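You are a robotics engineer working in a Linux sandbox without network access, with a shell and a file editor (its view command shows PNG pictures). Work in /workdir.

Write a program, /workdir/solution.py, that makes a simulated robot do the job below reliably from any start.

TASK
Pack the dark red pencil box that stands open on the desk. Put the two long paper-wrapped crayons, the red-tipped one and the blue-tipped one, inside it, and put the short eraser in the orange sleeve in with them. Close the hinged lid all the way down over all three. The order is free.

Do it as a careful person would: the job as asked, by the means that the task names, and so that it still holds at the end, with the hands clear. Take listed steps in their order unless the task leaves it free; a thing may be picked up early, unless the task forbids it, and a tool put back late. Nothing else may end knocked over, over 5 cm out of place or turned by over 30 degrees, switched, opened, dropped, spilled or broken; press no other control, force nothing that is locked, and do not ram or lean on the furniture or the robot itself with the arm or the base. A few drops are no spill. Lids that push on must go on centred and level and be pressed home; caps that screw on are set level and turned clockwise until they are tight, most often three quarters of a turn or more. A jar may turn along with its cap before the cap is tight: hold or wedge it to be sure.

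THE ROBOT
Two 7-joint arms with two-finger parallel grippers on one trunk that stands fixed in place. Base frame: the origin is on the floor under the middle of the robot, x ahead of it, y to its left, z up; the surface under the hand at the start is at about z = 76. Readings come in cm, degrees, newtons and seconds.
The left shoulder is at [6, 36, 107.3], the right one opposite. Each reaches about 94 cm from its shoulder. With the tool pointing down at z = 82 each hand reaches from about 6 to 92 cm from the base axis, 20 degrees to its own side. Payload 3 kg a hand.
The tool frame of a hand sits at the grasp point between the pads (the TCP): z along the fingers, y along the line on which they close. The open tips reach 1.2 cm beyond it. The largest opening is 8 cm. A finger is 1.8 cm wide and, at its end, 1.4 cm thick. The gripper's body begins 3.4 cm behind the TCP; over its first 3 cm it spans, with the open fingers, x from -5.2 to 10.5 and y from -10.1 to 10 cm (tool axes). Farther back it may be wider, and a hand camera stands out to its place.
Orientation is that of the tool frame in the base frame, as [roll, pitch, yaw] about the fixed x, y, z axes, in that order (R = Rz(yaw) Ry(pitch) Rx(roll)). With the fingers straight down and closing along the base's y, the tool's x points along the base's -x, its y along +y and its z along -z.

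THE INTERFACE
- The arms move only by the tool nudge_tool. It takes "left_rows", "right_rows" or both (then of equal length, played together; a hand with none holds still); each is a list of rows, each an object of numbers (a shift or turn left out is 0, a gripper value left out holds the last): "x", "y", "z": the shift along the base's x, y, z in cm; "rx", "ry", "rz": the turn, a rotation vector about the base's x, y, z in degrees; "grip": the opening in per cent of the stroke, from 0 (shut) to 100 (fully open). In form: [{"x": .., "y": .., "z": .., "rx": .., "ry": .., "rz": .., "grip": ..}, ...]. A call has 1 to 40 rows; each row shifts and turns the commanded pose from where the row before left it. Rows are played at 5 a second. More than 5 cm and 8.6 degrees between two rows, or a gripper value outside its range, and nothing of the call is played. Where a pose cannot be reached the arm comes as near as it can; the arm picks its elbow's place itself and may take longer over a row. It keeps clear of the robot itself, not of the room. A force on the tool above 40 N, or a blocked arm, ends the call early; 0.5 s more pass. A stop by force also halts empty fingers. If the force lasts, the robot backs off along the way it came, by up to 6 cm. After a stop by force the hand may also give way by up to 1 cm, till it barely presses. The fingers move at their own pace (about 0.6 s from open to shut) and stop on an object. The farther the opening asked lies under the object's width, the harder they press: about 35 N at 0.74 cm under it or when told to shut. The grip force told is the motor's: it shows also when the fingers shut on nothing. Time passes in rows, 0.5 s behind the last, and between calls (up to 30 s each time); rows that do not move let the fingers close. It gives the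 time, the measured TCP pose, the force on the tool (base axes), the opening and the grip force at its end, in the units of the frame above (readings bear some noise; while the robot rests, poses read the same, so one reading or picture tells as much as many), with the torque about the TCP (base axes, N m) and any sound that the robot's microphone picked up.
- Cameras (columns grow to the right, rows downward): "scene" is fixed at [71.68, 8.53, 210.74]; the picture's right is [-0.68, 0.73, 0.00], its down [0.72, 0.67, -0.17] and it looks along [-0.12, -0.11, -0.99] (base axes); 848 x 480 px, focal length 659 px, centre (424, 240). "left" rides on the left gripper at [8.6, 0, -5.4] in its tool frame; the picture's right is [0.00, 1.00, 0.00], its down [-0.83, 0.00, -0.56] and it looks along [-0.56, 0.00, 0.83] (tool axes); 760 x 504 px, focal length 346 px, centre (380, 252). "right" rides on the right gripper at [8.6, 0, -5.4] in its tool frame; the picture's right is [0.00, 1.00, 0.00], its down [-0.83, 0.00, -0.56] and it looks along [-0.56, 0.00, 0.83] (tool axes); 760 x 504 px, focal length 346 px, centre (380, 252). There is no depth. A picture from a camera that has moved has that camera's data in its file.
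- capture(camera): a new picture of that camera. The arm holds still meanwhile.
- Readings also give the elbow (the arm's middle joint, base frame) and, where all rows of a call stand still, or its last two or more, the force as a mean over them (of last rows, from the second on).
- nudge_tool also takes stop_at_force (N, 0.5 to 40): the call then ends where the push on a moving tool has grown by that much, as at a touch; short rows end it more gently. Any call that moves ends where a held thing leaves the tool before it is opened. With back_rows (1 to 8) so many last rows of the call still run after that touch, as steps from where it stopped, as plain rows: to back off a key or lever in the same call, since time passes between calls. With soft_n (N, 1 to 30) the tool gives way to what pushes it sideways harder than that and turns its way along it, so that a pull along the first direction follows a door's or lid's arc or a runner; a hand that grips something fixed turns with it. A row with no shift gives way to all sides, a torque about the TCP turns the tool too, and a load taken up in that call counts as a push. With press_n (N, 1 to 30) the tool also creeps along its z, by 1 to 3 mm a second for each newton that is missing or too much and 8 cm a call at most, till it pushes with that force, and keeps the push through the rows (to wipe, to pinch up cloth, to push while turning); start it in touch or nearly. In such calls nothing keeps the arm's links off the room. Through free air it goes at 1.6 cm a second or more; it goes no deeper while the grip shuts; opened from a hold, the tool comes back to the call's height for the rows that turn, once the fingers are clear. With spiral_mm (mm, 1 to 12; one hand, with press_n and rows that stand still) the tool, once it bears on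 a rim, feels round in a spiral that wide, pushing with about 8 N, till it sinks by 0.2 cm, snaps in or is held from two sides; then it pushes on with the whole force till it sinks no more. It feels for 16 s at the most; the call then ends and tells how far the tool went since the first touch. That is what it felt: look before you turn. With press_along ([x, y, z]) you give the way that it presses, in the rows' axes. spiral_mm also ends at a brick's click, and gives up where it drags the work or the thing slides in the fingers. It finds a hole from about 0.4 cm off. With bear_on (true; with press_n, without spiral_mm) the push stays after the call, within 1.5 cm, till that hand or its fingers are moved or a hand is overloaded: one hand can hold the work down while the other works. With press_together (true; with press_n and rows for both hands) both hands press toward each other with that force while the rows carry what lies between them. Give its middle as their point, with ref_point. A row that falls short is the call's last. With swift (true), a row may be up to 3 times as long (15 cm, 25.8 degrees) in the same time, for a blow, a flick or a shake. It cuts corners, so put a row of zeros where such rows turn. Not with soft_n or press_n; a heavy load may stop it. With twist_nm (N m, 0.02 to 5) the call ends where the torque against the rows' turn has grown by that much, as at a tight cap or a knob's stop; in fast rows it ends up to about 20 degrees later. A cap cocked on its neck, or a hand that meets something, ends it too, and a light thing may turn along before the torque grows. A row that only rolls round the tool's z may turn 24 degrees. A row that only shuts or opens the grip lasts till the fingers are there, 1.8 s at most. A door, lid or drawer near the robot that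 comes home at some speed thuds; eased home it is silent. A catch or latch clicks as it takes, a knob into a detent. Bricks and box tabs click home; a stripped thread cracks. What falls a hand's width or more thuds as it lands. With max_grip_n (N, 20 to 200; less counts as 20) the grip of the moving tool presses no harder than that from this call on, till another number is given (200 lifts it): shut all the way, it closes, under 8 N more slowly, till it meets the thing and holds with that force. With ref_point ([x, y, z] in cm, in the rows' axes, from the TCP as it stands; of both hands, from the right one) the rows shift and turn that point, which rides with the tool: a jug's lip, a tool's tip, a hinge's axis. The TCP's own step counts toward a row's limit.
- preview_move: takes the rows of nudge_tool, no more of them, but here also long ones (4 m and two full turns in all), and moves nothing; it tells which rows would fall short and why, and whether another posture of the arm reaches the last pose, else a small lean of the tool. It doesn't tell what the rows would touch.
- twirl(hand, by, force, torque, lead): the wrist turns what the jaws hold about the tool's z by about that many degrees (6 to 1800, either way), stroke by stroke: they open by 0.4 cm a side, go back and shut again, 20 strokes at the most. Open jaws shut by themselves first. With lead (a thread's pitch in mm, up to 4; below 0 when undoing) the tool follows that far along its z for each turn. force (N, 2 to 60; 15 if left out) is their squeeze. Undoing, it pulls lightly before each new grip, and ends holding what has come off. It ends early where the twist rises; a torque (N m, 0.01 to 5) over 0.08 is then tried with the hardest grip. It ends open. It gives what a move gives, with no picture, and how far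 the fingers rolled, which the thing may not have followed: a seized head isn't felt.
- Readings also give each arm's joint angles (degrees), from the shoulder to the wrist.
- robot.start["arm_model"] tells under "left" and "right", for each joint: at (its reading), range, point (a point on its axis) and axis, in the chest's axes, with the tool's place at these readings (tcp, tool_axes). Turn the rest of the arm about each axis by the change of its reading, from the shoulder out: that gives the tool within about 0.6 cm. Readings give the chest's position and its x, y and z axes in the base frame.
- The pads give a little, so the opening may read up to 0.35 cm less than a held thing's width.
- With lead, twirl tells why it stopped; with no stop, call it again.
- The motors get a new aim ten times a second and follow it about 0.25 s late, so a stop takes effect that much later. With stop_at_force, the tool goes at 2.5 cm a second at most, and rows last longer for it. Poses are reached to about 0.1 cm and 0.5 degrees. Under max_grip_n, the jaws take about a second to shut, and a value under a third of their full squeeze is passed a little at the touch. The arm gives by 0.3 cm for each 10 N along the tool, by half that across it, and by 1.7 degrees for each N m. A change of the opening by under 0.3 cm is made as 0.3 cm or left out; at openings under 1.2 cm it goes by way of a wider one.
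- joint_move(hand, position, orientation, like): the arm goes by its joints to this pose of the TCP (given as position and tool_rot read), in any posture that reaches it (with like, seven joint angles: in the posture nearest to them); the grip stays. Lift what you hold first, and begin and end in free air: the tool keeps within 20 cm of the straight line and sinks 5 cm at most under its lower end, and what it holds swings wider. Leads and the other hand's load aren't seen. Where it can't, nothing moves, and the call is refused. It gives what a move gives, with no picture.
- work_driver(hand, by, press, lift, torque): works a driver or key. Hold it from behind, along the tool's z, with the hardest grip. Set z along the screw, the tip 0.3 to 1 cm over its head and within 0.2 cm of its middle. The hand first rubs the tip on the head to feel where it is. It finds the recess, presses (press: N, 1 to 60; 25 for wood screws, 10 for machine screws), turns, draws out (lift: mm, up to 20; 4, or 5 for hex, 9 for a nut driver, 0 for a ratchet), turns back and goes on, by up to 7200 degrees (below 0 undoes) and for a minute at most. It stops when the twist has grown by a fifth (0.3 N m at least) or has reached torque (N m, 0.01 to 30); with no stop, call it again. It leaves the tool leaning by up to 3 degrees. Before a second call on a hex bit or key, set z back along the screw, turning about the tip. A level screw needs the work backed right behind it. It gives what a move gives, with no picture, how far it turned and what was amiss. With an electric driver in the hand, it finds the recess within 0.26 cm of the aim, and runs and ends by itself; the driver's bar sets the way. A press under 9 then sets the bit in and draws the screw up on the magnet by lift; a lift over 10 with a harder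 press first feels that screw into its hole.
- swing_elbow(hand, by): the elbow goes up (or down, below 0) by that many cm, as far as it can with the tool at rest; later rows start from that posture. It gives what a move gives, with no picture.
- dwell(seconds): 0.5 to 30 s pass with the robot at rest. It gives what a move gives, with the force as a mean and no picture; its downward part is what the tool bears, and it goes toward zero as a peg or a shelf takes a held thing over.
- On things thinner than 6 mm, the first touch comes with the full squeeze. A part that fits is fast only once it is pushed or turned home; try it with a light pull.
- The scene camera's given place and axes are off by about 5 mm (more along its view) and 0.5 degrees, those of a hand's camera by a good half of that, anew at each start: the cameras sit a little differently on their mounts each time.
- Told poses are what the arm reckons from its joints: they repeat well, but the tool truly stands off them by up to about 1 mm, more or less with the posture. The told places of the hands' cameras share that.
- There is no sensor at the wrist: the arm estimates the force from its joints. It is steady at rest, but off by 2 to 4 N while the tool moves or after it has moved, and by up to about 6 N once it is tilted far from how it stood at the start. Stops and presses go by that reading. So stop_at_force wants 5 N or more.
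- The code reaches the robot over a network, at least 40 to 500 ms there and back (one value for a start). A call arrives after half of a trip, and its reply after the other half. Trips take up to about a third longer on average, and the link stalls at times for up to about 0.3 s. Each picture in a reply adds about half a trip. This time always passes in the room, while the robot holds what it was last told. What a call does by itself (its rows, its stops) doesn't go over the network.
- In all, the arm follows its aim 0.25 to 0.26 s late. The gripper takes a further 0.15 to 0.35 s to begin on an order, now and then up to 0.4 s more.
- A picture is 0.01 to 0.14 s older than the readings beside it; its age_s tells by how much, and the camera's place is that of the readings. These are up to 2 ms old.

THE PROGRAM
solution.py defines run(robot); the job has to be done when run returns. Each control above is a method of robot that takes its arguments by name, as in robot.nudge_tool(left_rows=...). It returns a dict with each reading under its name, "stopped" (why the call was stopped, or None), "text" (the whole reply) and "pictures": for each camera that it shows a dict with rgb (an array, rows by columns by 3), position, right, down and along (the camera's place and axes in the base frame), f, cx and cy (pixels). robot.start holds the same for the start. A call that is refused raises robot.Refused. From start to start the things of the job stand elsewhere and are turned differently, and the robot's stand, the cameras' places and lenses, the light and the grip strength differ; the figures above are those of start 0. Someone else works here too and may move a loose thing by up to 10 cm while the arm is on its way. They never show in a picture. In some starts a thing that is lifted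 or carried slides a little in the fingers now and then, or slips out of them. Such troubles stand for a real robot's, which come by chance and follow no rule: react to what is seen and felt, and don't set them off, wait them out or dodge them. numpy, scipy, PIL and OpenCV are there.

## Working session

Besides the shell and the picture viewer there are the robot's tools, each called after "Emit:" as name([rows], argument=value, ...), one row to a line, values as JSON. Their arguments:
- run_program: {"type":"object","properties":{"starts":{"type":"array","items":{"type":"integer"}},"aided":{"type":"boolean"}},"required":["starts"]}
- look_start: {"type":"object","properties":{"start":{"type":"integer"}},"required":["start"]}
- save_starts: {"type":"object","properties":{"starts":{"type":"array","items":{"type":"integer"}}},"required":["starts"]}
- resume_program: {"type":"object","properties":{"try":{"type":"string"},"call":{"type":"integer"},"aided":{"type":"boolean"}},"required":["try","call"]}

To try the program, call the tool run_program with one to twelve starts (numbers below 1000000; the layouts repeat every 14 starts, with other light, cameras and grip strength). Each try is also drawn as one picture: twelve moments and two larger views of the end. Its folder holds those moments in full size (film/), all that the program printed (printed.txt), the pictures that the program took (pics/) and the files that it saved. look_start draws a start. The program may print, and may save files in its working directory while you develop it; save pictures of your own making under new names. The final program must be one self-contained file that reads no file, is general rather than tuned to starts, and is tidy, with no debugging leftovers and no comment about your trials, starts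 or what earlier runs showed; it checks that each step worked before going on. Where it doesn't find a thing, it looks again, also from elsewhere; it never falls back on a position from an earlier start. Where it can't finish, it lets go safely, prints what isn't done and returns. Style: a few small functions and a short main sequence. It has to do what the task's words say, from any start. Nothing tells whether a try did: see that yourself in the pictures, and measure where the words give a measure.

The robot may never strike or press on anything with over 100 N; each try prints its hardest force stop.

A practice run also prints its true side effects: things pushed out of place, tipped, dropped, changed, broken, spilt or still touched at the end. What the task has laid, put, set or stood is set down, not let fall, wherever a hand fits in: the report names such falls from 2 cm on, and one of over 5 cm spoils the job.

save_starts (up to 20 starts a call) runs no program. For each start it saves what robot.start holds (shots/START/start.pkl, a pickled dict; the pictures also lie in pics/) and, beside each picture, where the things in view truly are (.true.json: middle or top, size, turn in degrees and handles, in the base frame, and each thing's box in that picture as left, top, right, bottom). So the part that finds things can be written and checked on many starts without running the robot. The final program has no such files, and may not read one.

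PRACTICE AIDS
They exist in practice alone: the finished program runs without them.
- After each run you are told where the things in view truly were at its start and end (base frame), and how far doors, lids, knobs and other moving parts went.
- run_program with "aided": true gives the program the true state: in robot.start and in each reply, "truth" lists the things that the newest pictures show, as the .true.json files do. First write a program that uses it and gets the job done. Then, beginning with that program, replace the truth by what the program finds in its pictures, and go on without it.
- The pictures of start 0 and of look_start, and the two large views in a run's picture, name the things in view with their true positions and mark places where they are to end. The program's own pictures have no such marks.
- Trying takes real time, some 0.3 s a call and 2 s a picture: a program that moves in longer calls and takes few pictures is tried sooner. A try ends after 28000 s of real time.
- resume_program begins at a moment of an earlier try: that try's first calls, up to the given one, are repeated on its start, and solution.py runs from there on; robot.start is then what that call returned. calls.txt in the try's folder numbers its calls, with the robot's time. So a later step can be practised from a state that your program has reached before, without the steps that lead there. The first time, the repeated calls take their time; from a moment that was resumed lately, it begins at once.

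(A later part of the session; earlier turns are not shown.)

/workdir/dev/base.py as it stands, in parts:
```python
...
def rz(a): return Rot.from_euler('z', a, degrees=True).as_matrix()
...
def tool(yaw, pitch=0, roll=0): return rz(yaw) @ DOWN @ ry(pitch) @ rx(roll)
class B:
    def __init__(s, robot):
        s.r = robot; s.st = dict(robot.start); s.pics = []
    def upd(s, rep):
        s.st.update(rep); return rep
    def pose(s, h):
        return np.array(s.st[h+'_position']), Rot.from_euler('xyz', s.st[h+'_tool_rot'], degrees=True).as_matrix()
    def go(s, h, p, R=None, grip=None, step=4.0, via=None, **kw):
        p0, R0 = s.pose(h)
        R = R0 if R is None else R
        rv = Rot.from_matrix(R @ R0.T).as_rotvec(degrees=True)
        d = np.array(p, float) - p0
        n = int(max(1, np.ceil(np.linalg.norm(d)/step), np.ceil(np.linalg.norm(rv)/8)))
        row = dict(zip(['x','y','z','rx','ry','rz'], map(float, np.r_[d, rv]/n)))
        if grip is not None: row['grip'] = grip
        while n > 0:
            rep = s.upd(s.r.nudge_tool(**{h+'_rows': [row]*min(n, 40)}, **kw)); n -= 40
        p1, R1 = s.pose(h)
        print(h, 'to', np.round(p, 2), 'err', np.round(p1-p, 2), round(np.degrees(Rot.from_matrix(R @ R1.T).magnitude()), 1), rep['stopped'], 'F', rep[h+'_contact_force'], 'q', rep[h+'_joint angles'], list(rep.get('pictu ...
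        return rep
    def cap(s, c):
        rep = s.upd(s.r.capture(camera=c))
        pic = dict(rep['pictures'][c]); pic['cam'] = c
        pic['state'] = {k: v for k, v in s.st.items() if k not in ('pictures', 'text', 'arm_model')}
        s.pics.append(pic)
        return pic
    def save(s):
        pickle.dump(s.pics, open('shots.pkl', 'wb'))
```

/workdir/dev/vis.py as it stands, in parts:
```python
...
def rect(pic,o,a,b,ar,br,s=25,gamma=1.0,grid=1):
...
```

View /workdir/pics/a.png

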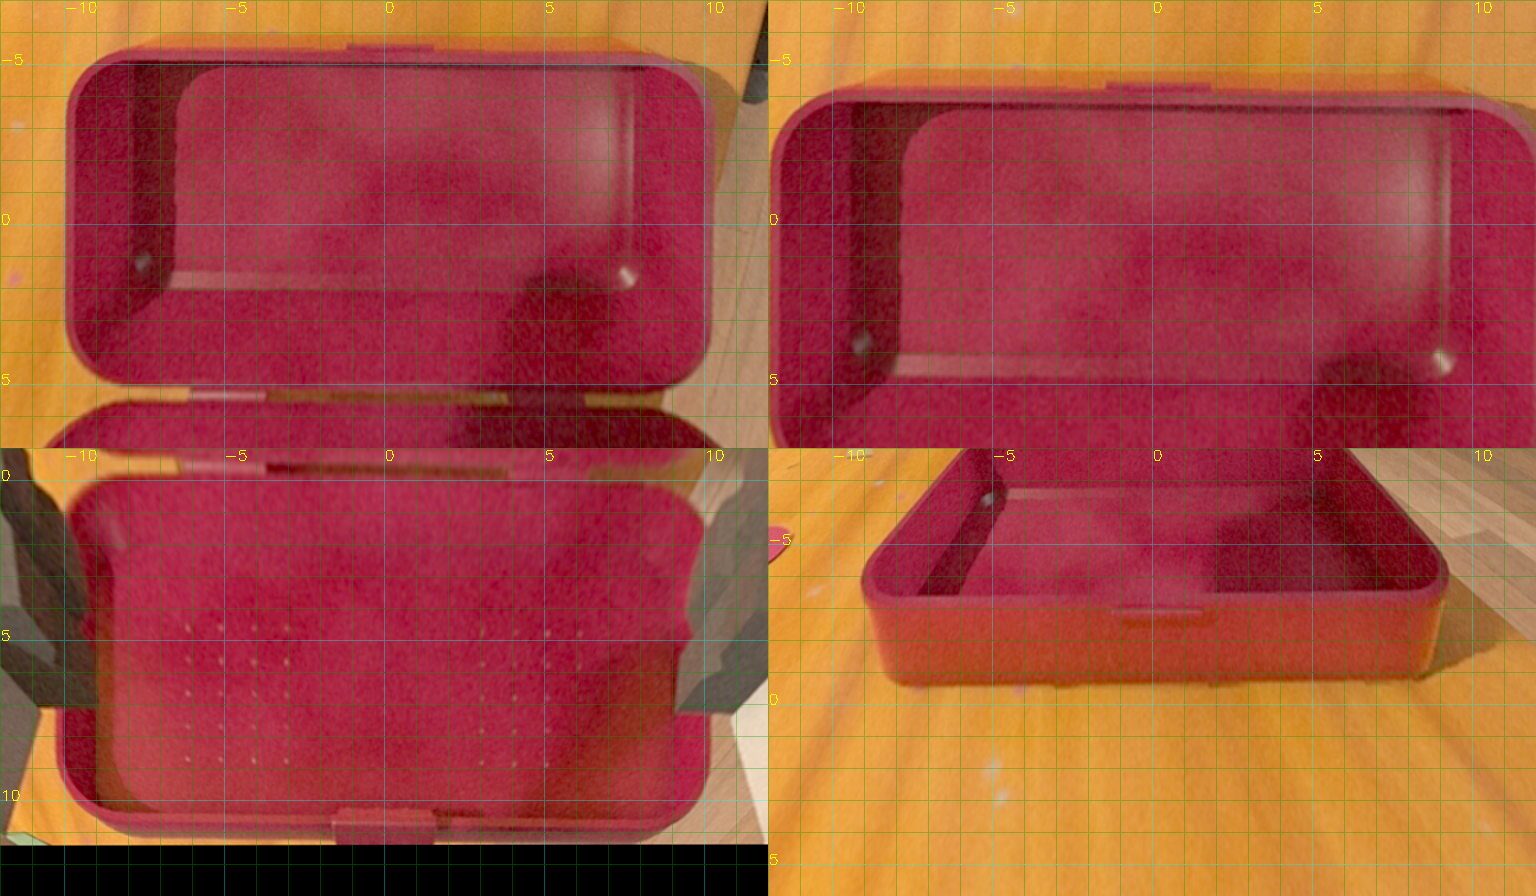

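```bash
cd /workdir; cat > dev/e2.py <<'EOF'
def tr(rep):
    return [(t['name'], t['centre'], t.get('yaw'), t.get('now')) for t in rep['truth'] if 'pencil' in t['name']]
def run(robot):
    b = B(robot)
    T = {t['name']: t for t in robot.start['truth']}
    c = np.array(T['pencil box']['centre']); c[2] = 76; yaw = T['pencil box']['yaw']
    ey = rz(yaw)[:, 1]; ex = rz(yaw)[:, 0]; ez = np.array([0, 0, 1.])
    h = c + 5.55*ey + 3.4*ez
    def P(a, r=9.0, d=2.3):
        t = np.radians(a); lu = -np.cos(t)*ey + np.sin(t)*ez; n = np.sin(t)*ey + np.cos(t)*ez
        return h + r*lu + d*n + 1.2*ez + 0.9*ey*np.sin(t)**.5
    b.go('right', c - 30*ex*np.sign(ex[0]) + [0, -12, 22], tool(14, -20)); b.cap('right')
    R = tool(yaw + 90 - 360)
    p = P(100) + 2*ey
    b.go('left', [p[0], p[1], 105], R, grip=0)
    b.go('left', p, R, step=2)
    for a in [100, 95, 90, 85, 80, 70, 60, 50, 40, 30, 20, 10, 5]:
        r = b.go('left', P(a), R, step=.5)
        print(a, tr(r), [l for l in r['text'].split('\n') if 'sound' in l or 'hear' in l])
        if a in (80, 60, 30, 10): b.cap('right'); b.cap('left'); print(tr(b.st))
    r = b.go('left', P(0, 9.8) + [0, 0, 1], R)
    for f in [6, 12, 20, 30]:
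        r = b.go('left', b.pose('left')[0] - [0, 0, 2], R, step=.2, stop_at_force=f)
        print(b.pose('left')[0], tr(r), r.keys()); print(r['text'][:200], r['text'][-200:])
    b.go('left', b.pose('left')[0] + [0, 0, 12], R)
    b.cap('right'); b.cap('left'); print(tr(b.st))
    b.save()
EOF
cat dev/base.py dev/e2.py > solution.py
```

```text
(no output)
```

Emit:
run_program(starts=[0], aided=true)

```text
start 0: the program ran to its end; ended at 50 s after 33 calls; force stops 0; side effects: pencil box was pushed out of place; picture: runs/003_start0/film.png
truly, at the start (base frame, cm): crayon middle [54.8, 11.3, 76.4], turned -139.0 degrees; pencil box middle [61.6, -5.4, 77.7], turned 166.0 degrees; crayon middle [61.9, 25.7, 76.4], turned 172.0 degrees; eraser middle [55.5, -32.8, 76.6], turned -11.0 degrees; pencil box lid middle [59.8, -13.0, 84.7], turned to 100.0 degrees (shut 0.0, open 100.0); hole press lever middle [81.6, -41.0, 89.5], turned to -0.0 degrees (shut 0.0, open 30.0); chipboard scrap middle [78.2, -32.9, 76.1], turned -20.0 degrees
truly, at the end (base frame, cm): crayon middle [54.1, 12.1, 76.4], turned -126.0 degrees; pencil box middle [65.9, 9.4, 77.7], turned 167.0 degrees; crayon middle [61.9, 25.7, 76.4], turned 172.0 degrees; eraser middle [55.5, -32.8, 76.6], turned -11.0 degrees; pencil box lid middle [65.8, 9.0, 82.0], turned to 14.5 degrees (shut 0.0, open 100.0); middle desk drawer middle [68.1, 0.0, 65.3], slid to 0.0 (shut 0.0, open 32.0); chipboard scrap middle [79.0, -20.1, 76.1], turned -65.0 degrees; pink craft mat middle [90.8, 0.0, 76.1], turned -103.0 degrees; sequin pot lid middle [94.3, -4.8, 77.8], turned -90.0 degrees; chipboard scrap middle [85.1, 23.9, 76.1], turned -105.0 degrees; self-adhesive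 rose middle [89.0, -23.5, 76.6], turned -53.0 degrees; steel ruler middle [97.2, -5.3, 76.3], turned -103.0 degrees; waxed backing card middle [88.0, -25.7, 76.0], turned -98.0 degrees; chipboard scrap middle [78.2, -32.9, 76.1], turned -20.0 degrees; self-adhesive rose middle [87.0, -28.0, 76.6], turned -16.0 degrees; decorated letter frame middle [102.2, -0.3, 83.0], turned -84.0 degrees
truly, parts that move: pencil box lid turns from 0 (shut) to 100 (open) degrees: 100 at the start, 14.5 to 100 on the way, 14.5 at the end; hole press lever turns from 0 (shut) to 30 (open) degrees: -0 at the start, -0 to -0 on the way, -0 at the end; hole press pin slides from 0 (shut) to 22 (open) mm: -0 at the start, -0 to -0 on the way, -0 at the end; middle desk drawer slides from 0 (shut) to 320 (open) mm: 0 at the start, 0 to 0 on the way, 0 at the end
ies on the row's line, as far along as the tool got
left to [62.76 -1.66 80.23] err [ 0.08 -0.05  0.24] 0.7 None F [-1.8, 1.9, 12.1] q [19.7, 45.1, 15.9, 94.6, -17.5, 42.5, -59.7] []
[62.84 -1.71 80.47] [('pencil box', [64.7, 5.4, 80.6], 166.0, None), ('pencil box lid', [63.4, 0.3, 83.4], None, 32.9)] dict_keys(['stopped', 'text', 'time', 'left_position', 'left_tool_rot', 'left_contact_force', 'left_wrist_torque', 'left_finger_gap', 'left_gripper_force', 'left_joint angles', 'left_elbow', 'right_position', 'right_tool_rot', 'right_contact_force', 'right_wrist_torque', 'right_finger_gap', 'right_gripper_force', 'right_joint angles', 'right_elbow', "left joints allow a turn about the tool's z of", 'chest position', 'chest axes', 'truth', 'pictures'])
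time: 43.9
left_position: [62.84, -1.71, 80.47]
left_tool_rot: [179.5, -0.4, 76.3]
left_contact_force: [-1.8, 1.9, 12.1]
left_wrist_torque: [0.06, -0.17, 0.09]
left_finger_gap: 0.0
left_gripper_force: lbow: [-6.2, -36.6, 137.59]
left joints allow a turn about the tool's z of: [170.0, -210.0]
chest position: [-0.02, 0.01, 107.29]
chest axes: [[1.0, 0.0, 0.0002], [0.0, 1.0, 0.0], [-0.0002, 0.0, 1.0]]
left to [62.84 -1.71 78.47] err [ 0.22 -0.27  1.6 ] 2.6 None F [-7.5, 0.4, 35.9] q [21.5, 46.0, 14.5, 93.1, -18.9, 43.3, -58.1] []
[63.06 -1.98 80.07] [('pencil box', [64.8, 5.2, 80.7], 166.0, None), ('pencil box lid', [63.5, 0.0, 83.2], None, 32.4)] dict_keys(['stopped', 'text', 'time', 'left_position', 'left_tool_rot', 'left_contact_force', 'left_wrist_torque', 'left_finger_gap', 'left_gripper_force', 'left_joint angles', 'left_elbow', 'right_position', 'right_tool_rot', 'right_contact_force', 'right_wrist_torque', 'right_finger_gap', 'right_gripper_force', 'right_joint angles', 'right_elbow', "left joints allow a turn about the tool's z of", 'chest position', 'chest axes', 'truth', 'pictures'])
time: 46.9
left_position: [63.06, -1.98, 80.07]
left_tool_rot: [179.1, -2.4, 76.3]
left_contact_force: [-7.5, 0.4, 35.9]
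left_wrist_torque: [1.52, -0.72, 0.29]
left_finger_gap: 0.0
left_gripper_force: elbow: [-6.2, -36.6, 137.59]
left joints allow a turn about the tool's z of: [170.0, -210.0]
chest position: [-0.08, 0.01, 107.3]
chest axes: [[1.0, 0.0, 0.0009], [0.0, 1.0, 0.0], [-0.0009, 0.0, 1.0]]
left to [63.06 -1.98 92.07] err [-0.35  0.37 -2.01] 3.3 None F [1.0, -1.2, 0.0] q [14.7, 36.0, 21.4, 95.3, -11.8, 51.7, -64.8] []
[('pencil box', [65.9, 9.4, 77.7], 167.0, None), ('pencil box lid', [65.8, 9.0, 82.0], None, 14.5)]
```

```bash
cd /workdir; cut -c1-330 runs/003_start0/printed.txt | sed 's/ q \[.*//' 
```

```text
right to [ 32.49 -10.14  98.  ] err [-0.05  0.01 -0.04] 0.2 None F [0.9, -0.8, 1.5]
left to [ 58.63 -17.31 105.  ] err [-0.09 -0.01 -0.07] 0.3 None F [-0.3, 1.4, 1.8]
left to [ 58.63 -17.31  89.06] err [-0.    0.01  0.06] 0.3 None F [0.3, 1.2, 1.4]
left to [ 59.12 -15.37  89.06] err [ 0.01 -0.04  0.07] 0.4 None F [0.0, 0.0, 1.7]
100 [('pencil box', [61.6, -5.4, 77.7], 166.0, None), ('pencil box lid', [59.8, -13.0, 84.7], None, 100.0)] []
left to [ 59.3  -14.64  89.37] err [-0.04  0.04 -0.04] 0.2 None F [-1.0, -1.9, -0.2]
95 [('pencil box', [61.7, -5.1, 77.7], 166.0, None), ('pencil box lid', [59.8, -12.6, 84.8], None, 99.4)] []
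left to [ 59.48 -13.89  89.6 ] err [0.06 0.   0.04] 0.5 None F [0.8, -0.7, 0.4]
90 [('pencil box', [61.9, -4.5, 77.7], 166.0, None), ('pencil box lid', [60.0, -11.9, 84.8], None, 98.8)] []
left to [ 59.68 -13.12  89.77] err [-0.04 -0.01  0.  ] 0.5 None F [1.1, 0.1, 1.5]
85 [('pencil box', [62.0, -3.8, 77.7], 166.0, None), ('pencil box lid', [60.2, -11.2, 84.8], None, 98.4)] []
left to [ 59.87 -12.33  89.86] err [ 0.01 -0.03 -0.01] 0.5 None F [0.7, -1.7, 1.0]
80 [('pencil box', [62.2, -3.1, 77.7], 166.0, None), ('pencil box lid', [60.4, -10.4, 84.8], None, 98.0)] []
[('pencil box', [62.2, -3.1, 77.7], 166.0, None), ('pencil box lid', [60.4, -10.4, 84.8], None, 98.0)]
left to [ 60.27 -10.74  89.84] err [ 0.01 -0.03  0.02] 0.3 None F [1.1, -0.1, 0.0]
70 [('pencil box', [62.5, -1.7, 77.7], 166.0, None), ('pencil box lid', [60.8, -9.0, 84.9], None, 96.4)] []
left to [60.66 -9.16 89.54] err [ 0.02  0.03 -0.03] 0.1 None F [0.4, 0.0, 0.0]
60 [('pencil box', [62.9, -0.3, 77.7], 166.0, None), ('pencil box lid', [61.1, -7.4, 84.9], None, 95.2)] []
[('pencil box', [62.9, -0.3, 77.7], 166.0, None), ('pencil box lid', [61.2, -7.4, 84.9], None, 95.2)]
left to [61.04 -7.65 88.97] err [ 0.01  0.05 -0.01] 0.1 None F [1.4, 0.1, 1.4]
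50 [('pencil box', [63.2, 0.6, 77.7], 166.0, None), ('pencil box lid', [61.5, -6.2, 85.0], None, 91.5)] []
left to [61.39 -6.23 88.15] err [ 0.05 -0.02  0.  ] 0.4 None F [1.3, 0.7, 0.8]
40 [('pencil box', [63.4, 1.5, 77.7], 166.0, None), ('pencil box lid', [61.8, -5.0, 85.1], None, 88.0)] []
left to [61.71 -4.96 87.09] err [-0.03 -0.02  0.09] 0.1 None F [-0.7, 0.8, 0.9]
30 [('pencil box', [63.7, 2.5, 77.7], 166.0, None), ('pencil box lid', [62.1, -3.8, 85.1], None, 86.1)] []
[('pencil box', [63.7, 2.5, 77.7], 166.0, None), ('pencil box lid', [62.1, -3.8, 85.1], None, 86.1)]
left to [61.99 -3.85 85.84] err [-0.03  0.   -0.14] 0.2 None F [-0.7, -0.5, 0.5]
20 [('pencil box', [64.0, 3.4, 77.7], 166.0, None), ('pencil box lid', [62.6, -2.2, 85.2], None, 79.3)] []
left to [62.21 -2.94 84.43] err [-0.   -0.01  0.08] 0.1 None F [-0.3, -0.9, 0.5]
10 [('pencil box', [64.2, 4.3, 77.7], 166.0, None), ('pencil box lid', [62.8, -1.3, 85.2], None, 79.1)] []
[('pencil box', [64.2, 4.3, 77.7], 166.0, None), ('pencil box lid', [62.8, -1.3, 85.2], None, 79.1)]
left to [62.31 -2.54 83.68] err [-0.02  0.01 -0.02] 0.4 None F [0.2, -0.2, 1.6]
5 [('pencil box', [64.4, 4.9, 77.7], 166.0, None), ('pencil box lid', [63.0, -0.7, 85.2], None, 79.0)] []
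left to [62.63 -1.28 83.9 ] err [ 0.07 -0.    0.05] 0.2 None F [0.1, -0.6, 3.3]
left to [62.7  -1.28 81.95] err [ 0.03 -0.08  0.33] 0.5 None F [0.2, -0.1, 5.9]
[62.73 -1.36 82.28] [('pencil box', [64.7, 6.3, 77.7], 166.0, None), ('pencil box lid', [63.3, 0.8, 85.2], None, 78.2)] dict_keys(['stopped', 'text', 'time', 'left_position', 'left_tool_rot', 'left_contact_force', 'left_wrist_torque', 'left_finger_gap', 'left_gripper_force', 'left_joint angles', 'left_elbow', 'right_position', '
time: 38.9
left_position: [62.73, -1.36, 82.28]
left_tool_rot: [179.8, -0.5, 76.0]
left_contact_force: [0.2, -0.1, 5.9]
left_wrist_torque: [-0.09, -0.03, -0.05]
left_finger_gap: 0.0
left_gripper_force lbow: [-6.2, -36.6, 137.59]
left joints allow a turn about the tool's z of: [170.0, -210.0]
chest position: [-0.01, 0.01, 107.29]
chest axes: [[1.0, 0.0, 0.0001], [0.0, 1.0, 0.0], [-0.0001, 0.0, 1.0]]
left to [62.73 -1.36 80.28] err [ 0.03 -0.3   1.95] 1.0 stopped in row 6 (left hand): the force on the tool changed by as much as was asked; the commanded pose now lies on the row's line, as far along as the tool got F [-1.3, 1.7, 3.9]
[62.76 -1.66 82.23] [('pencil box', [64.7, 6.1, 78.2], 166.0, None), ('pencil box lid', [63.3, 0.5, 85.1], None, 72.4)] dict_keys(['stopped', 'text', 'time', 'left_position', 'left_tool_rot', 'left_contact_force', 'left_wrist_torque', 'left_finger_gap', 'left_gripper_force', 'left_joint angles', 'left_elbow', 'right_position', '
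time: 41.0
left_position: [62.76, -1.66, 82.23]
left_tool_rot: [179.1, -0.5, 76.2]
left_contact_force: [-1.3, 1.7, 3.9]
left_wrist_torque: [-0.09, -0.15, -0.08]
left_finger_gap: 0.0
left_gripper_force , [0.0, 1.0, 0.0], [-0.0002, 0.0, 1.0]]
stopped in row 6 (left hand): the force on the tool changed by as much as was asked; the commanded pose now lies on the row's line, as far along as the tool got
left to [62.76 -1.66 80.23] err [ 0.08 -0.05  0.24] 0.7 None F [-1.8, 1.9, 12.1]
[62.84 -1.71 80.47] [('pencil box', [64.7, 5.4, 80.6], 166.0, None), ('pencil box lid', [63.4, 0.3, 83.4], None, 32.9)] dict_keys(['stopped', 'text', 'time', 'left_position', 'left_tool_rot', 'left_contact_force', 'left_wrist_torque', 'left_finger_gap', 'left_gripper_force', 'left_joint angles', 'left_elbow', 'right_position', '
time: 43.9
left_position: [62.84, -1.71, 80.47]
left_tool_rot: [179.5, -0.4, 76.3]
left_contact_force: [-1.8, 1.9, 12.1]
left_wrist_torque: [0.06, -0.17, 0.09]
left_finger_gap: 0.0
left_gripper_force: lbow: [-6.2, -36.6, 137.59]
left joints allow a turn about the tool's z of: [170.0, -210.0]
chest position: [-0.02, 0.01, 107.29]
chest axes: [[1.0, 0.0, 0.0002], [0.0, 1.0, 0.0], [-0.0002, 0.0, 1.0]]
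left to [62.84 -1.71 78.47] err [ 0.22 -0.27  1.6 ] 2.6 None F [-7.5, 0.4, 35.9]
[63.06 -1.98 80.07] [('pencil box', [64.8, 5.2, 80.7], 166.0, None), ('pencil box lid', [63.5, 0.0, 83.2], None, 32.4)] dict_keys(['stopped', 'text', 'time', 'left_position', 'left_tool_rot', 'left_contact_force', 'left_wrist_torque', 'left_finger_gap', 'left_gripper_force', 'left_joint angles', 'left_elbow', 'right_position', '
time: 46.9
left_position: [63.06, -1.98, 80.07]
left_tool_rot: [179.1, -2.4, 76.3]
left_contact_force: [-7.5, 0.4, 35.9]
left_wrist_torque: [1.52, -0.72, 0.29]
left_finger_gap: 0.0
left_gripper_force: elbow: [-6.2, -36.6, 137.59]
left joints allow a turn about the tool's z of: [170.0, -210.0]
chest position: [-0.08, 0.01, 107.3]
chest axes: [[1.0, 0.0, 0.0009], [0.0, 1.0, 0.0], [-0.0009, 0.0, 1.0]]
left to [63.06 -1.98 92.07] err [-0.35  0.37 -2.01] 3.3 None F [1.0, -1.2, 0.0]
[('pencil box', [65.9, 9.4, 77.7], 167.0, None), ('pencil box lid', [65.8, 9.0, 82.0], None, 14.5)]
```

```bash
cd /workdir; python3 -c "
import sys; sys.path.insert(0,'dev')
from vis import *
P=pickle.load(open('runs/003_start0/shots.pkl','rb'))
R=[p for p in P if p['cam']=='right']
a=np.radians(166); ex=np.array([np.cos(a),np.sin(a),0]); ey=np.array([-np.sin(a),np.cos(a),0]); ez=np.array([0,0,1.])
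c=np.array([61.6,-5.4,76])
h=c+5.55*ey+3.4*ez; t=np.radians(100); lu=-np.cos(t)*ey+np.sin(t)*ez; n=np.sin(t)*ey+np.cos(t)*ez
print([(R[0]['position']-h)@v for v in (ex,lu,n)])
A=rect(R[0],h+10.15*ex,n,-lu,(-12,6),(-15,5),s=32,gamma=.6)
Bq=rect(R[0],h,n,-lu,(-12,6),(-15,5),s=32,gamma=.6)
Q=pickle.load(open('runs/002_start0/shots.pkl','rb'))
r=[p for p in Q if p['cam']=='right'][0]
print([(r['position']-h)@v for v in (ex,lu,n)])
C=rect(r,h+2.2*n,ex,-lu,(-12,12),(-15,5),s=32,gamma=.6)
save('a',np.hstack([A,Bq,C]))
"
```

```text
[np.float64(35.84981192513172), np.float64(22.29288956281499), np.float64(6.992359463939139)]
[np.float64(-2.4530759737199084), np.float64(32.63255790963963), np.float64(21.980052317933662)]
```

View /workdir/pics/a.png

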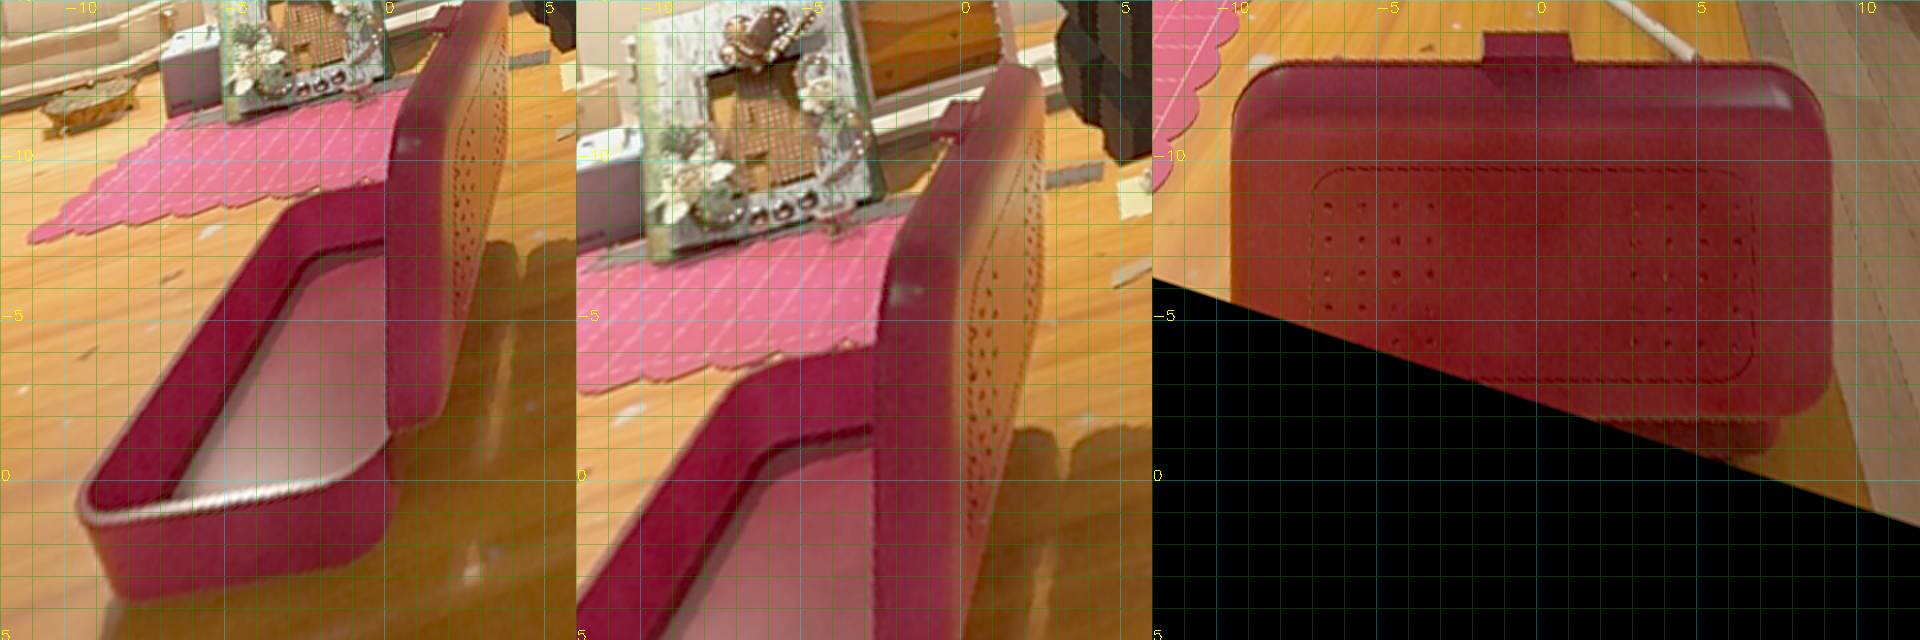

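```bash
cd /workdir; sed -i "s/^        print(h, 'to'.*/        if not s.quiet: print(h, 'to', np.round(p, 2), 'err', np.round(p1-p, 2), round(np.degrees(Rot.from_matrix(R @ R1.T).magnitude()), 1), (rep['stopped'] or '')[:20], 'F', rep[h+'_contact_force'], 'T', rep[h+'_wrist_torque'], rep[h+'_finger_gap'], rep[h+'_gripper_force'], [(k, rep[k]) for k in rep if k not in s.r.start and 'allow' not in k], [(t['centre'], t.get('yaw')) if t['name'] == 'pencil box' else t['now'] for t in rep.get('truth', []) if 'pencil' in t['name']])/; s/s.pics = \[\]/s.pics = []; s.quiet = False/" dev/base.py
cat > dev/e3.py <<'EOF'
def run(robot):
    b = B(robot)
    T = {t['name']: t for t in robot.start['truth']}
    c = np.array(T['pencil box']['centre']); c[2] = 76; yaw = T['pencil box']['yaw']
    ey = rz(yaw)[:, 1]; ex = rz(yaw)[:, 0]; ez = np.array([0, 0, 1.])
    h = c + 5.55*ey + 3.4*ez
    def L(a, x, r, d):
        t = np.radians(a); lu = -np.cos(t)*ey + np.sin(t)*ez; n = np.sin(t)*ey + np.cos(t)*ez
        return h + r*lu + d*n + x*ex
    b.go('right', [45, -45, 105])
    R0 = tool(yaw - 180)
    def Rl(a): return Rot.from_rotvec(ex*(90-a), degrees=True).as_matrix() @ R0
    b.go('left', L(100, 4, 20, 1), Rl(100), grip=60); b.cap('left')
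    b.go('left', L(100, 4, 10.3, 1), Rl(100), step=2); b.cap('left')
    b.go('left', L(100, 4, 10.3, 1), Rl(100), grip=0, max_grip_n=20); b.cap('left')
    for a in [95, 90, 80, 70, 60, 55]:
        b.go('left', L(a, 4, 10.3, 1), Rl(a), step=.7)
    b.cap('left')
    b.go('left', L(55, 4, 10.3, 1), Rl(55), grip=60)
    b.go('left', L(55, 4, 15, 1), Rl(55))
    b.go('left', L(55, 0, 10, 2) + [0, 0, 6], R0, grip=0)
    for a in [60, 55, 50, 45, 40, 30, 20, 10, 5]:
        b.go('left', L(a, 0, 9.0, 2) + [0, 0, 1.2] + 1.4*ey*0, R0, step=.5)
    b.go('left', L(0, 0, 9.6, 2) + [0, 0, 2.8], R0)
    for f in [6, 10, 15, 20]:
        r = b.go('left', b.pose('left')[0] - [0, 0, 2], R0, step=.1, stop_at_force=f)
        print(r['text'][-300:])
        if [t['now'] for t in r['truth'] if t['name'] == 'pencil box lid'][0] < 0.5: break
    b.go('left', b.pose('left')[0] + [0, 0, 12], R0)
    b.cap('left')
    b.save()
EOF
cat dev/base.py dev/e3.py > solution.py
```

```text
(no output)
```

Emit:
run_program(starts=[0], aided=true)

```text
start 0: the program ran to its end; ended at 65 s after 33 calls; force stops 0; side effects: pencil box tipped; pencil box was pushed out of place; picture: runs/004_start0/film.png
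truly, at the start (base frame, cm): crayon middle [54.8, 11.3, 76.4], turned -139.0 degrees; pencil box middle [61.6, -5.4, 77.7], turned 166.0 degrees; crayon middle [61.9, 25.7, 76.4], turned 172.0 degrees; eraser middle [55.5, -32.8, 76.6], turned -11.0 degrees; pencil box lid middle [59.8, -13.0, 84.7], turned to 100.0 degrees (shut 0.0, open 100.0); hole press lever middle [81.6, -41.0, 89.5], turned to -0.0 degrees (shut 0.0, open 30.0); chipboard scrap middle [78.2, -32.9, 76.1], turned -20.0 degrees
truly, at the end (base frame, cm): crayon middle [53.6, 12.6, 76.4], turned -138.0 degrees; pencil box middle [66.9, 16.3, 80.9], turned 167.0 degrees; crayon middle [61.9, 25.7, 76.4], turned 172.0 degrees; eraser middle [55.5, -32.8, 76.6], turned -11.0 degrees; pencil box lid middle [64.5, 6.4, 78.3], turned to 100.0 degrees (shut 0.0, open 100.0); middle desk drawer middle [68.1, 0.0, 65.3], slid to 0.0 (shut 0.0, open 32.0); chipboard scrap middle [79.0, -20.1, 76.1], turned -65.0 degrees; pink craft mat middle [90.8, 0.0, 76.1], turned -103.0 degrees; sequin pot lid middle [94.3, -4.8, 77.8], turned -90.0 degrees; chipboard scrap middle [85.1, 23.9, 76.1], turned -105.0 degrees; self-adhesive rose middle [89.0, -23.5, 76.6], turned -53.0 degrees; steel ruler middle [97.2, -5.3, 76.3], turned -103.0 degrees; waxed backing card middle [88.0, -25.7, 76.0], turned -98.0 degrees; chipboard scrap middle [78.2, -32.9, 76.1], turned -20.0 degrees; self-adhesive rose middle [87.0, -28.0, 76.6], turned -16.0 degrees; hole press lever middle [81.6, -41.0, 89.5], turned to -0.0 degrees (shut 0.0, open 30.0)
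truly, parts that move: pencil box lid turns from 0 (shut) to 100 (open) degrees: 100 at the start, 74.6 to 100 on the way, 100 at the end; hole press lever turns from 0 (shut) to 30 (open) degrees: -0 at the start, -0 to -0 on the way, -0 at the end; middle desk drawer slides from 0 (shut) to 320 (open) mm: 0 at the start, 0 to 0 on the way, 0 at the end; hole press pin slides from 0 (shut) to 22 (open) mm: -0 at the start, -0 to -0 on the way, -0 at the end
 -0.2] T [-0.07, -0.02, 0.04] 0.0 27.4 [] [([65.8, 12.3, 81.0], 167.0), 84.4]
left to [62.38 -2.25 83.38] err [ 0.07 -0.02  0.11] 0.4  F [0.4, -0.9, 0.9] T [-0.1, -0.05, -0.02] 0.0 26.5 [] [([65.9, 12.5, 81.0], 167.0), 84.4]
left to [62.58 -1.47 84.2 ] err [-0.05  0.01 -0.02] 0.2  F [-0.6, 0.1, 1.0] T [-0.12, -0.33, -0.22] 0.0 27.3 [] [([66.1, 13.2, 80.9], 167.0), 84.4]
left to [62.53 -1.46 82.18] err [ 0.01 -0.06 -0.02] 0.3  F [-0.3, -1.3, 0.1] T [-0.16, -0.03, -0.18] 0.0 27.7 [] [([66.2, 13.4, 81.0], 166.0), 86.5]
ger_gap: 8.0
right_gripper_force: 0.1
right_joint angles: [-4.0, -24.8, -8.6, 147.1, -4.3, 57.4, -9.5]
right_elbow: [0.1, -36.8, 139.42]
left joints allow a turn about the tool's z of: [260.0, -120.0]
chest position: [0.0, 0.01, 107.29]
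chest axes: [[1.0, 0.0, 0.0], [0.0, 1.0, 0.0], [0.0, 0.0, 1.0]]
left to [62.54 -1.52 80.16] err [-0.02  0.02 -0.03] 0.2  F [-1.0, 0.1, 1.3] T [-0.13, -0.12, 0.09] 0.0 27.0 [] [([66.6, 14.9, 81.1], 166.0), 100.0]
ger_gap: 8.0
right_gripper_force: 0.0
right_joint angles: [-4.0, -24.8, -8.6, 147.1, -4.3, 57.4, -9.5]
right_elbow: [0.1, -36.8, 139.42]
left joints allow a turn about the tool's z of: [260.0, -120.0]
chest position: [0.0, 0.01, 107.29]
chest axes: [[1.0, 0.0, 0.0], [0.0, 1.0, 0.0], [0.0, 0.0, 1.0]]
left to [62.52 -1.5  78.13] err [-0.03 -0.04  0.02] 0.4  F [-1.6, 0.0, 0.5] T [-0.1, -0.28, 0.07] 0.0 27.1 [] [([66.7, 15.5, 81.3], 166.0), 100.0]
ger_gap: 8.0
right_gripper_force: 0.0
right_joint angles: [-4.0, -24.8, -8.6, 147.1, -4.3, 57.4, -9.5]
right_elbow: [0.1, -36.8, 139.42]
left joints allow a turn about the tool's z of: [260.0, -120.0]
chest position: [0.0, 0.01, 107.29]
chest axes: [[1.0, 0.0, 0.0], [0.0, 1.0, 0.0], [0.0, 0.0, 1.0]]
left to [62.49 -1.54 76.15] err [0.   0.02 1.11] 0.3 stopped in row 18 (l F [0.6, 1.7, 1.6] T [-0.29, -0.05, -0.07] 0.0 27.3 [('stopped in row 18 (left hand)', "the force on the tool changed by as much as was asked; the commanded pose now lies on the row's line, as far along as the tool got")] [([66.7, 15.3, 81.8], 166.0), 100.0]
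about the tool's z of: [260.0, -120.0]
chest position: [0.0, 0.01, 107.29]
chest axes: [[1.0, 0.0, 0.0], [0.0, 1.0, 0.0], [0.0, 0.0, 1.0]]
stopped in row 18 (left hand): the force on the tool changed by as much as was asked; the commanded pose now lies on the row's line, as far along as the tool got
left to [62.49 -1.52 89.26] err [ 0.    0.09 -0.02] 0.4  F [0.8, 1.1, -0.3] T [-0.33, 0.02, -0.2] 0.0 27.0 [] [([66.9, 16.3, 80.9], 167.0), 100.0]
```

```bash
cd /workdir; cut -c1-230 runs/004_start0/printed.txt | grep -E "^left to" | sed 's/left to//' | head -22
```

```text
 [ 55.3  -14.14  98.92] err [ 0.   -0.01  0.05] 0.3  F [0.1, -1.1, 0.8] T [0.02, 0.01, -0.13] 4.8 0.1 [] [([61.6, -5.4, 77.7], 166.0), 100.0]
 [ 55.71 -12.51  89.37] err [ 0.08  0.05 -0.04] 0.4  F [0.9, 0.3, 1.4] T [-0.12, -0.01, -0.04] 4.8 0.1 [] [([61.6, -5.4, 77.7], 166.0), 100.0]
 [ 55.71 -12.51  89.37] err [-0.06  0.01 -0.04] 0.3  F [0.2, 0.0, 1.3] T [-0.04, -0.03, -0.17] 2.8 0.0 [] [([61.6, -5.4, 77.7], 166.0), 100.0]
 [ 55.92 -11.66  89.57] err [ 0.03 -0.03 -0.02] 0.4  F [0.5, -0.2, -0.6] T [-0.16, -0.04, -0.03] 1.5 19.2 [] [([61.8, -4.9, 77.8], 166.0), 98.9]
 [ 56.13 -10.79  89.7 ] err [0.02 0.01 0.05] 0.2  F [1.0, -0.8, -1.2] T [-0.14, 0.0, -0.02] 1.45 18.3 [] [([62.0, -4.3, 77.8], 166.0), 97.9]
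 [56.57 -9.04 89.72] err [-0.09 -0.01 -0.01] 0.1  F [-0.4, 0.7, -0.8] T [-0.18, -0.14, 0.0] 1.2 18.4 [] [([62.4, -1.8, 77.9], 166.0), 100.0]
 [57.   -7.31 89.42] err [-0.   -0.01 -0.01] 0.5  F [-0.6, 1.4, -2.4] T [-0.52, -0.03, 0.02] 0.61 20.1 [] [([63.5, 2.7, 80.2], 165.0), 100.0]
 [57.41 -5.66 88.82] err [ 0.04 -0.08  0.15] 0.6  F [1.3, -1.2, 2.6] T [0.03, -0.17, -0.1] 0.59 19.1 [] [([63.9, 2.9, 78.4], 166.0), 100.0]
 [57.61 -4.88 88.41] err [-0.04  0.06 -0.19] 0.8  F [0.6, 3.5, -1.5] T [-0.41, 0.06, 0.09] 0.25 18.9 [] [([64.2, 5.2, 79.1], 167.0), 100.0]
 [57.61 -4.88 88.41] err [0.04 0.04 0.04] 0.4  F [1.6, -0.5, 0.5] T [0.08, 0.09, -0.21] 4.84 0.1 [] [([64.4, 5.5, 78.7], 166.0), 100.0]
 [58.26 -2.26 92.26] err [-0.06  0.01 -0.05] 0.2  F [0.4, 0.3, -1.6] T [-0.27, 0.0, -0.19] 4.84 0.1 [] [([64.1, 5.4, 77.7], 168.0), 99.8]
 [61.25 -6.81 94.74] err [-0.01 -0.03  0.08] 0.2  F [2.0, 0.7, 0.1] T [-0.22, 0.21, -0.11] 1.82 0.0 [] [([64.1, 5.3, 77.7], 168.0), 100.0]
 [60.93 -8.1  89.39] err [0.   0.05 0.02] 0.4  F [0.5, 0.7, 0.0] T [-0.1, 0.05, -0.13] 0.0 26.9 [] [([64.1, 5.3, 77.7], 168.0), 100.0]
 [61.11 -7.37 89.12] err [-0.02  0.04  0.02] 0.3  F [0.9, 1.1, 0.0] T [-0.26, -0.09, -0.07] 0.0 27.0 [] [([64.1, 5.3, 77.7], 168.0), 100.0]
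 [61.29 -6.66 88.78] err [ 0.03 -0.   -0.03] 0.5  F [2.5, 0.2, 1.8] T [-0.1, 0.2, 0.01] 0.0 26.7 [] [([64.1, 5.3, 77.7], 168.0), 100.0]
 [61.45 -5.98 88.38] err [-0.02 -0.07 -0.02] 0.2  F [-2.4, 0.5, 2.1] T [-0.1, -0.35, -0.02] 0.0 27.1 [] [([64.1, 5.3, 77.7], 168.0), 100.0]
 [61.61 -5.34 87.92] err [0.01 0.06 0.04] 0.5  F [0.0, 0.4, 0.4] T [-0.24, -0.15, 0.06] 0.0 27.4 [] [([64.1, 5.3, 77.7], 168.0), 100.0]
 [61.9  -4.19 86.83] err [ 0.01 -0.1   0.25] 0.5  F [0.6, -0.8, 3.5] T [-0.13, 0.04, 0.13] 0.0 27.0 [] [([64.7, 7.2, 78.0], 167.0), 100.0]
 [62.14 -3.24 85.56] err [ 0.05  0.05 -0.27] 0.3  F [2.8, 0.3, 0.5] T [-0.14, 0.13, -0.11] 0.0 27.0 [] [([65.3, 10.8, 81.0], 168.0), 74.6]
 [62.32 -2.52 84.13] err [-0.06  0.05 -0.07] 0.4  F [0.3, -0.3, -0.2] T [-0.07, -0.02, 0.04] 0.0 27.4 [] [([65.8, 12.3, 81.0], 167.0), 84.4]
 [62.38 -2.25 83.38] err [ 0.07 -0.02  0.11] 0.4  F [0.4, -0.9, 0.9] T [-0.1, -0.05, -0.02] 0.0 26.5 [] [([65.9, 12.5, 81.0], 167.0), 84.4]
 [62.58 -1.47 84.2 ] err [-0.05  0.01 -0.02] 0.2  F [-0.6, 0.1, 1.0] T [-0.12, -0.33, -0.22] 0.0 27.3 [] [([66.1, 13.2, 80.9], 167.0), 84.4]
```

```bash
cd /workdir; python3 -c "
import sys; sys.path.insert(0,'dev')
from vis import *
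P=pickle.load(open('runs/004_start0/shots.pkl','rb'))
save('a',np.hstack([P[2]['rgb'],P[3]['rgb']]))
"
```

```text
(no output)
```

View /workdir/pics/a.png

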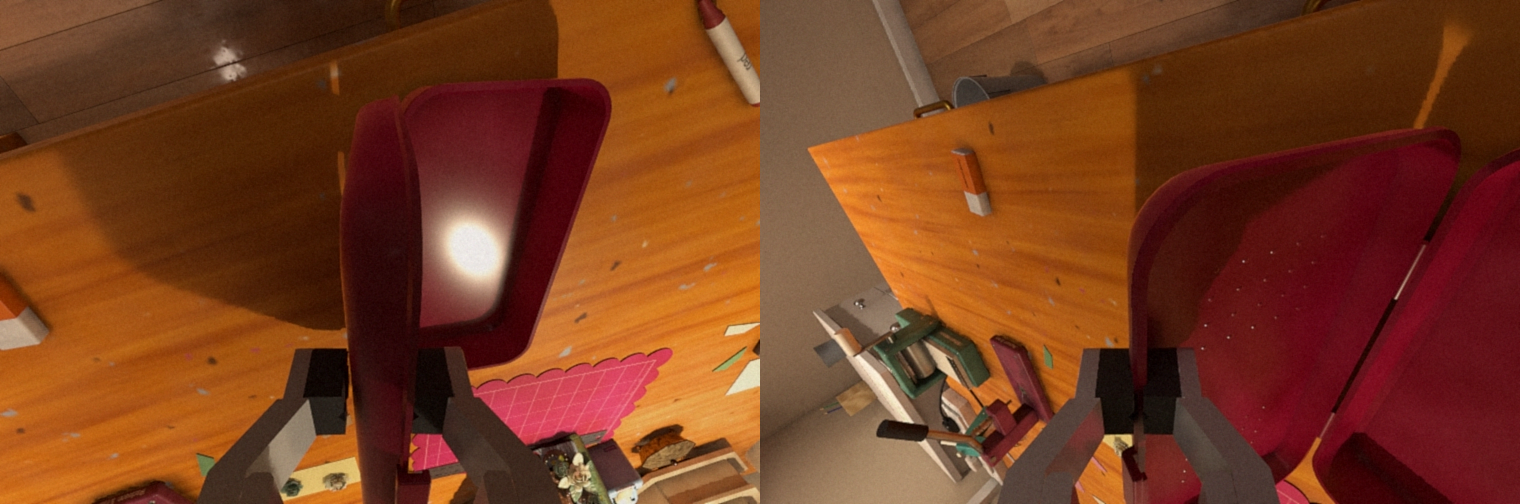

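```bash
cd /workdir; python3 - <<'EOF'
s=open('dev/base.py').read()
s=s.replace("class B:","""LOG = open('log.txt', 'w')
def print(*a):
    LOG.write(' '.join(map(str, a)) + '\\n'); LOG.flush()
class B:""")
s=s.replace("        if not s.quiet: print(h, 'to'","        s.show(h, rep)\n        if 0: print(h, 'to'")
s=s.replace("    def cap(s, c):","""    def show(s, h, rep):
        print(rep['time'], rep[h+'_position'], (rep['stopped'] or '')[:12], 'F', rep[h+'_contact_force'], rep[h+'_finger_gap'], [(k, rep[k]) for k in rep if k not in s.r.start and 'allow' not in k and 'stopped in' not in k], [(t['centre'], t.get('yaw')) if t['name'] == 'pencil box' else t['now'] for t in rep.get('truth', []) if 'pencil' in t['name']])
    def path(s, h, pts, **kw):
        d = np.diff(np.array(pts), axis=0)
        rep = s.upd(s.r.nudge_tool(**{h+'_rows': [dict(zip('xyz', map(float, v))) for v in d]}, **kw)); s.show(h, rep); return rep
    def cap(s, c):""")
open('dev/base.py','w').write(s)
EOF
cat > dev/e4.py <<'EOF'
def run(robot):
    b = B(robot)
    def frame():
        T = {t['name']: t for t in b.st['truth']}
        c = np.array(T['pencil box']['centre']); c[2] = 76; yaw = T['pencil box']['yaw']
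        ey = rz(yaw)[:, 1]; ex = rz(yaw)[:, 0]
        return c, yaw, ex, ey, T['pencil box lid']['now']
    ez = np.array([0, 0, 1.])
    c, yaw, ex, ey, _ = frame()
    def L(a, r, d, x=0):
        t = np.radians(a); lu = -np.cos(t)*ey + np.sin(t)*ez; n = np.sin(t)*ey + np.cos(t)*ez
        return c + 5.55*ey + 3.4*ez + r*lu + d*n + x*ex
    b.go('right', [45, -45, 105])
    R0 = tool(yaw + 90 - 360)
    b.go('left', c - 1.5*ey + [0, 0, 22], R0, grip=0)
    b.go('left', c - 1.5*ey + [0, 0, 2.5], R0, step=2)
    b.go('left', c - 1.5*ey + [0, 0, 0.5], R0, step=.1, stop_at_force=6)
    print('friction')
    b.path('left', [0*ey]*8, press_n=25)
    for sgn in (-1, 1):
        b.path('left', [sgn*ey*min(k, 10)*.1 for k in range(15)], press_n=25)
    b.go('left', c - 1.5*ey + [0, 0, 22], R0)
    c, yaw, ex, ey, _ = frame()
    print('tab')
    p = L(100, 11.2, -0.1) + 1.2*ez
    b.go('left', p + 1.2*ez, R0)
    b.go('left', p - 0.5*ez, R0, step=.1, stop_at_force=5)
    b.path('left', [0*ey]*5, press_n=8)
    for a in (100, 95, 90, 85, 80, 75):
        b.path('left', [L(a-k, 11.2, -.9 if a > 90 else 1.0) for k in range(6)], press_n=8)
    b.go('left', b.pose('left')[0] + 2*ez, R0)
    c, yaw, ex, ey, a0 = frame()
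    print('edge', a0)
    b.go('left', L(a0, 10.3, 1.9) + 0.5*ey + 3*ez, R0)
    for a in [a0, a0-5, a0-10] + list(range(int(a0)-20, 8, -10)) + [6]:
        b.go('left', L(a, 10.3, 1.9) + 0.5*ey + 1.2*ez, R0, step=.4)
    print('press')
    for f in [5, 8, 12, 16, 20]:
        r = b.go('left', b.pose('left')[0] - [0, 0, 2], R0, step=.1, stop_at_force=f)
        if frame()[4] < 0.5: break
    b.go('left', b.pose('left')[0] + [0, 0, 12], R0)
    b.cap('left')
    b.save()
EOF
cat dev/base.py dev/e4.py > solution.py
```

```text
(no output)
```

Emit:
run_program(starts=[0], aided=true)

```text
start 0: the program ran to its end; ended at 56 s after 26 calls; force stops 0; side effects: none; picture: runs/005_start0/film.png
truly, at the start (base frame, cm): crayon middle [54.8, 11.3, 76.4], turned -139.0 degrees; pencil box middle [61.6, -5.4, 77.7], turned 166.0 degrees; crayon middle [61.9, 25.7, 76.4], turned 172.0 degrees; eraser middle [55.5, -32.8, 76.6], turned -11.0 degrees; pencil box lid middle [59.8, -13.0, 84.7], turned to 100.0 degrees (shut 0.0, open 100.0); hole press lever middle [81.6, -41.0, 89.5], turned to -0.0 degrees (shut 0.0, open 30.0); chipboard scrap middle [78.2, -32.9, 76.1], turned -20.0 degrees
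truly, at the end (base frame, cm): crayon middle [54.8, 11.3, 76.4], turned -139.0 degrees; pencil box middle [61.9, -5.0, 77.7], turned 167.0 degrees; crayon middle [61.9, 25.7, 76.4], turned 172.0 degrees; eraser middle [55.5, -32.8, 76.6], turned -11.0 degrees; pencil box lid middle [61.9, -5.0, 80.6], turned to -0.0 degrees (shut 0.0, open 100.0); middle desk drawer middle [68.1, 0.0, 65.3], slid to 0.0 (shut 0.0, open 32.0); chipboard scrap middle [79.0, -20.1, 76.1], turned -65.0 degrees; pink craft mat middle [90.8, 0.0, 76.1], turned -103.0 degrees; sequin pot lid middle [94.3, -4.8, 77.8], turned -90.0 degrees; chipboard scrap middle [85.1, 23.9, 76.1], turned -105.0 degrees; self-adhesive rose middle [89.0, -23.5, 76.6], turned -53.0 degrees; steel ruler middle [97.2, -5.3, 76.3], turned -103.0 degrees; waxed backing card middle [88.0, -25.7, 76.0], turned -98.0 degrees; hole press lever middle [81.6, -41.0, 89.5], turned to -0.0 degrees (shut 0.0, open 30.0); chipboard scrap middle [78.2, -32.9, 76.1], turned -20.0 degrees; self-adhesive rose middle [87.0, -28.0, 76.6], turned -16.0 degrees
truly, parts that move: pencil box lid turns from 0 (shut) to 100 (open) degrees: 100 at the start, -0 to 100 on the way, -0 at the end; hole press lever turns from 0 (shut) to 30 (open) degrees: -0 at the start, -0 to -0 on the way, -0 at the end; middle desk drawer slides from 0 (shut) to 320 (open) mm: 0 at the start, 0 to 0 on the way, 0 at the end; hole press pin slides from 0 (shut) to 22 (open) mm: -0 at the start, -0 to -0 on the way, -0 at the end
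```

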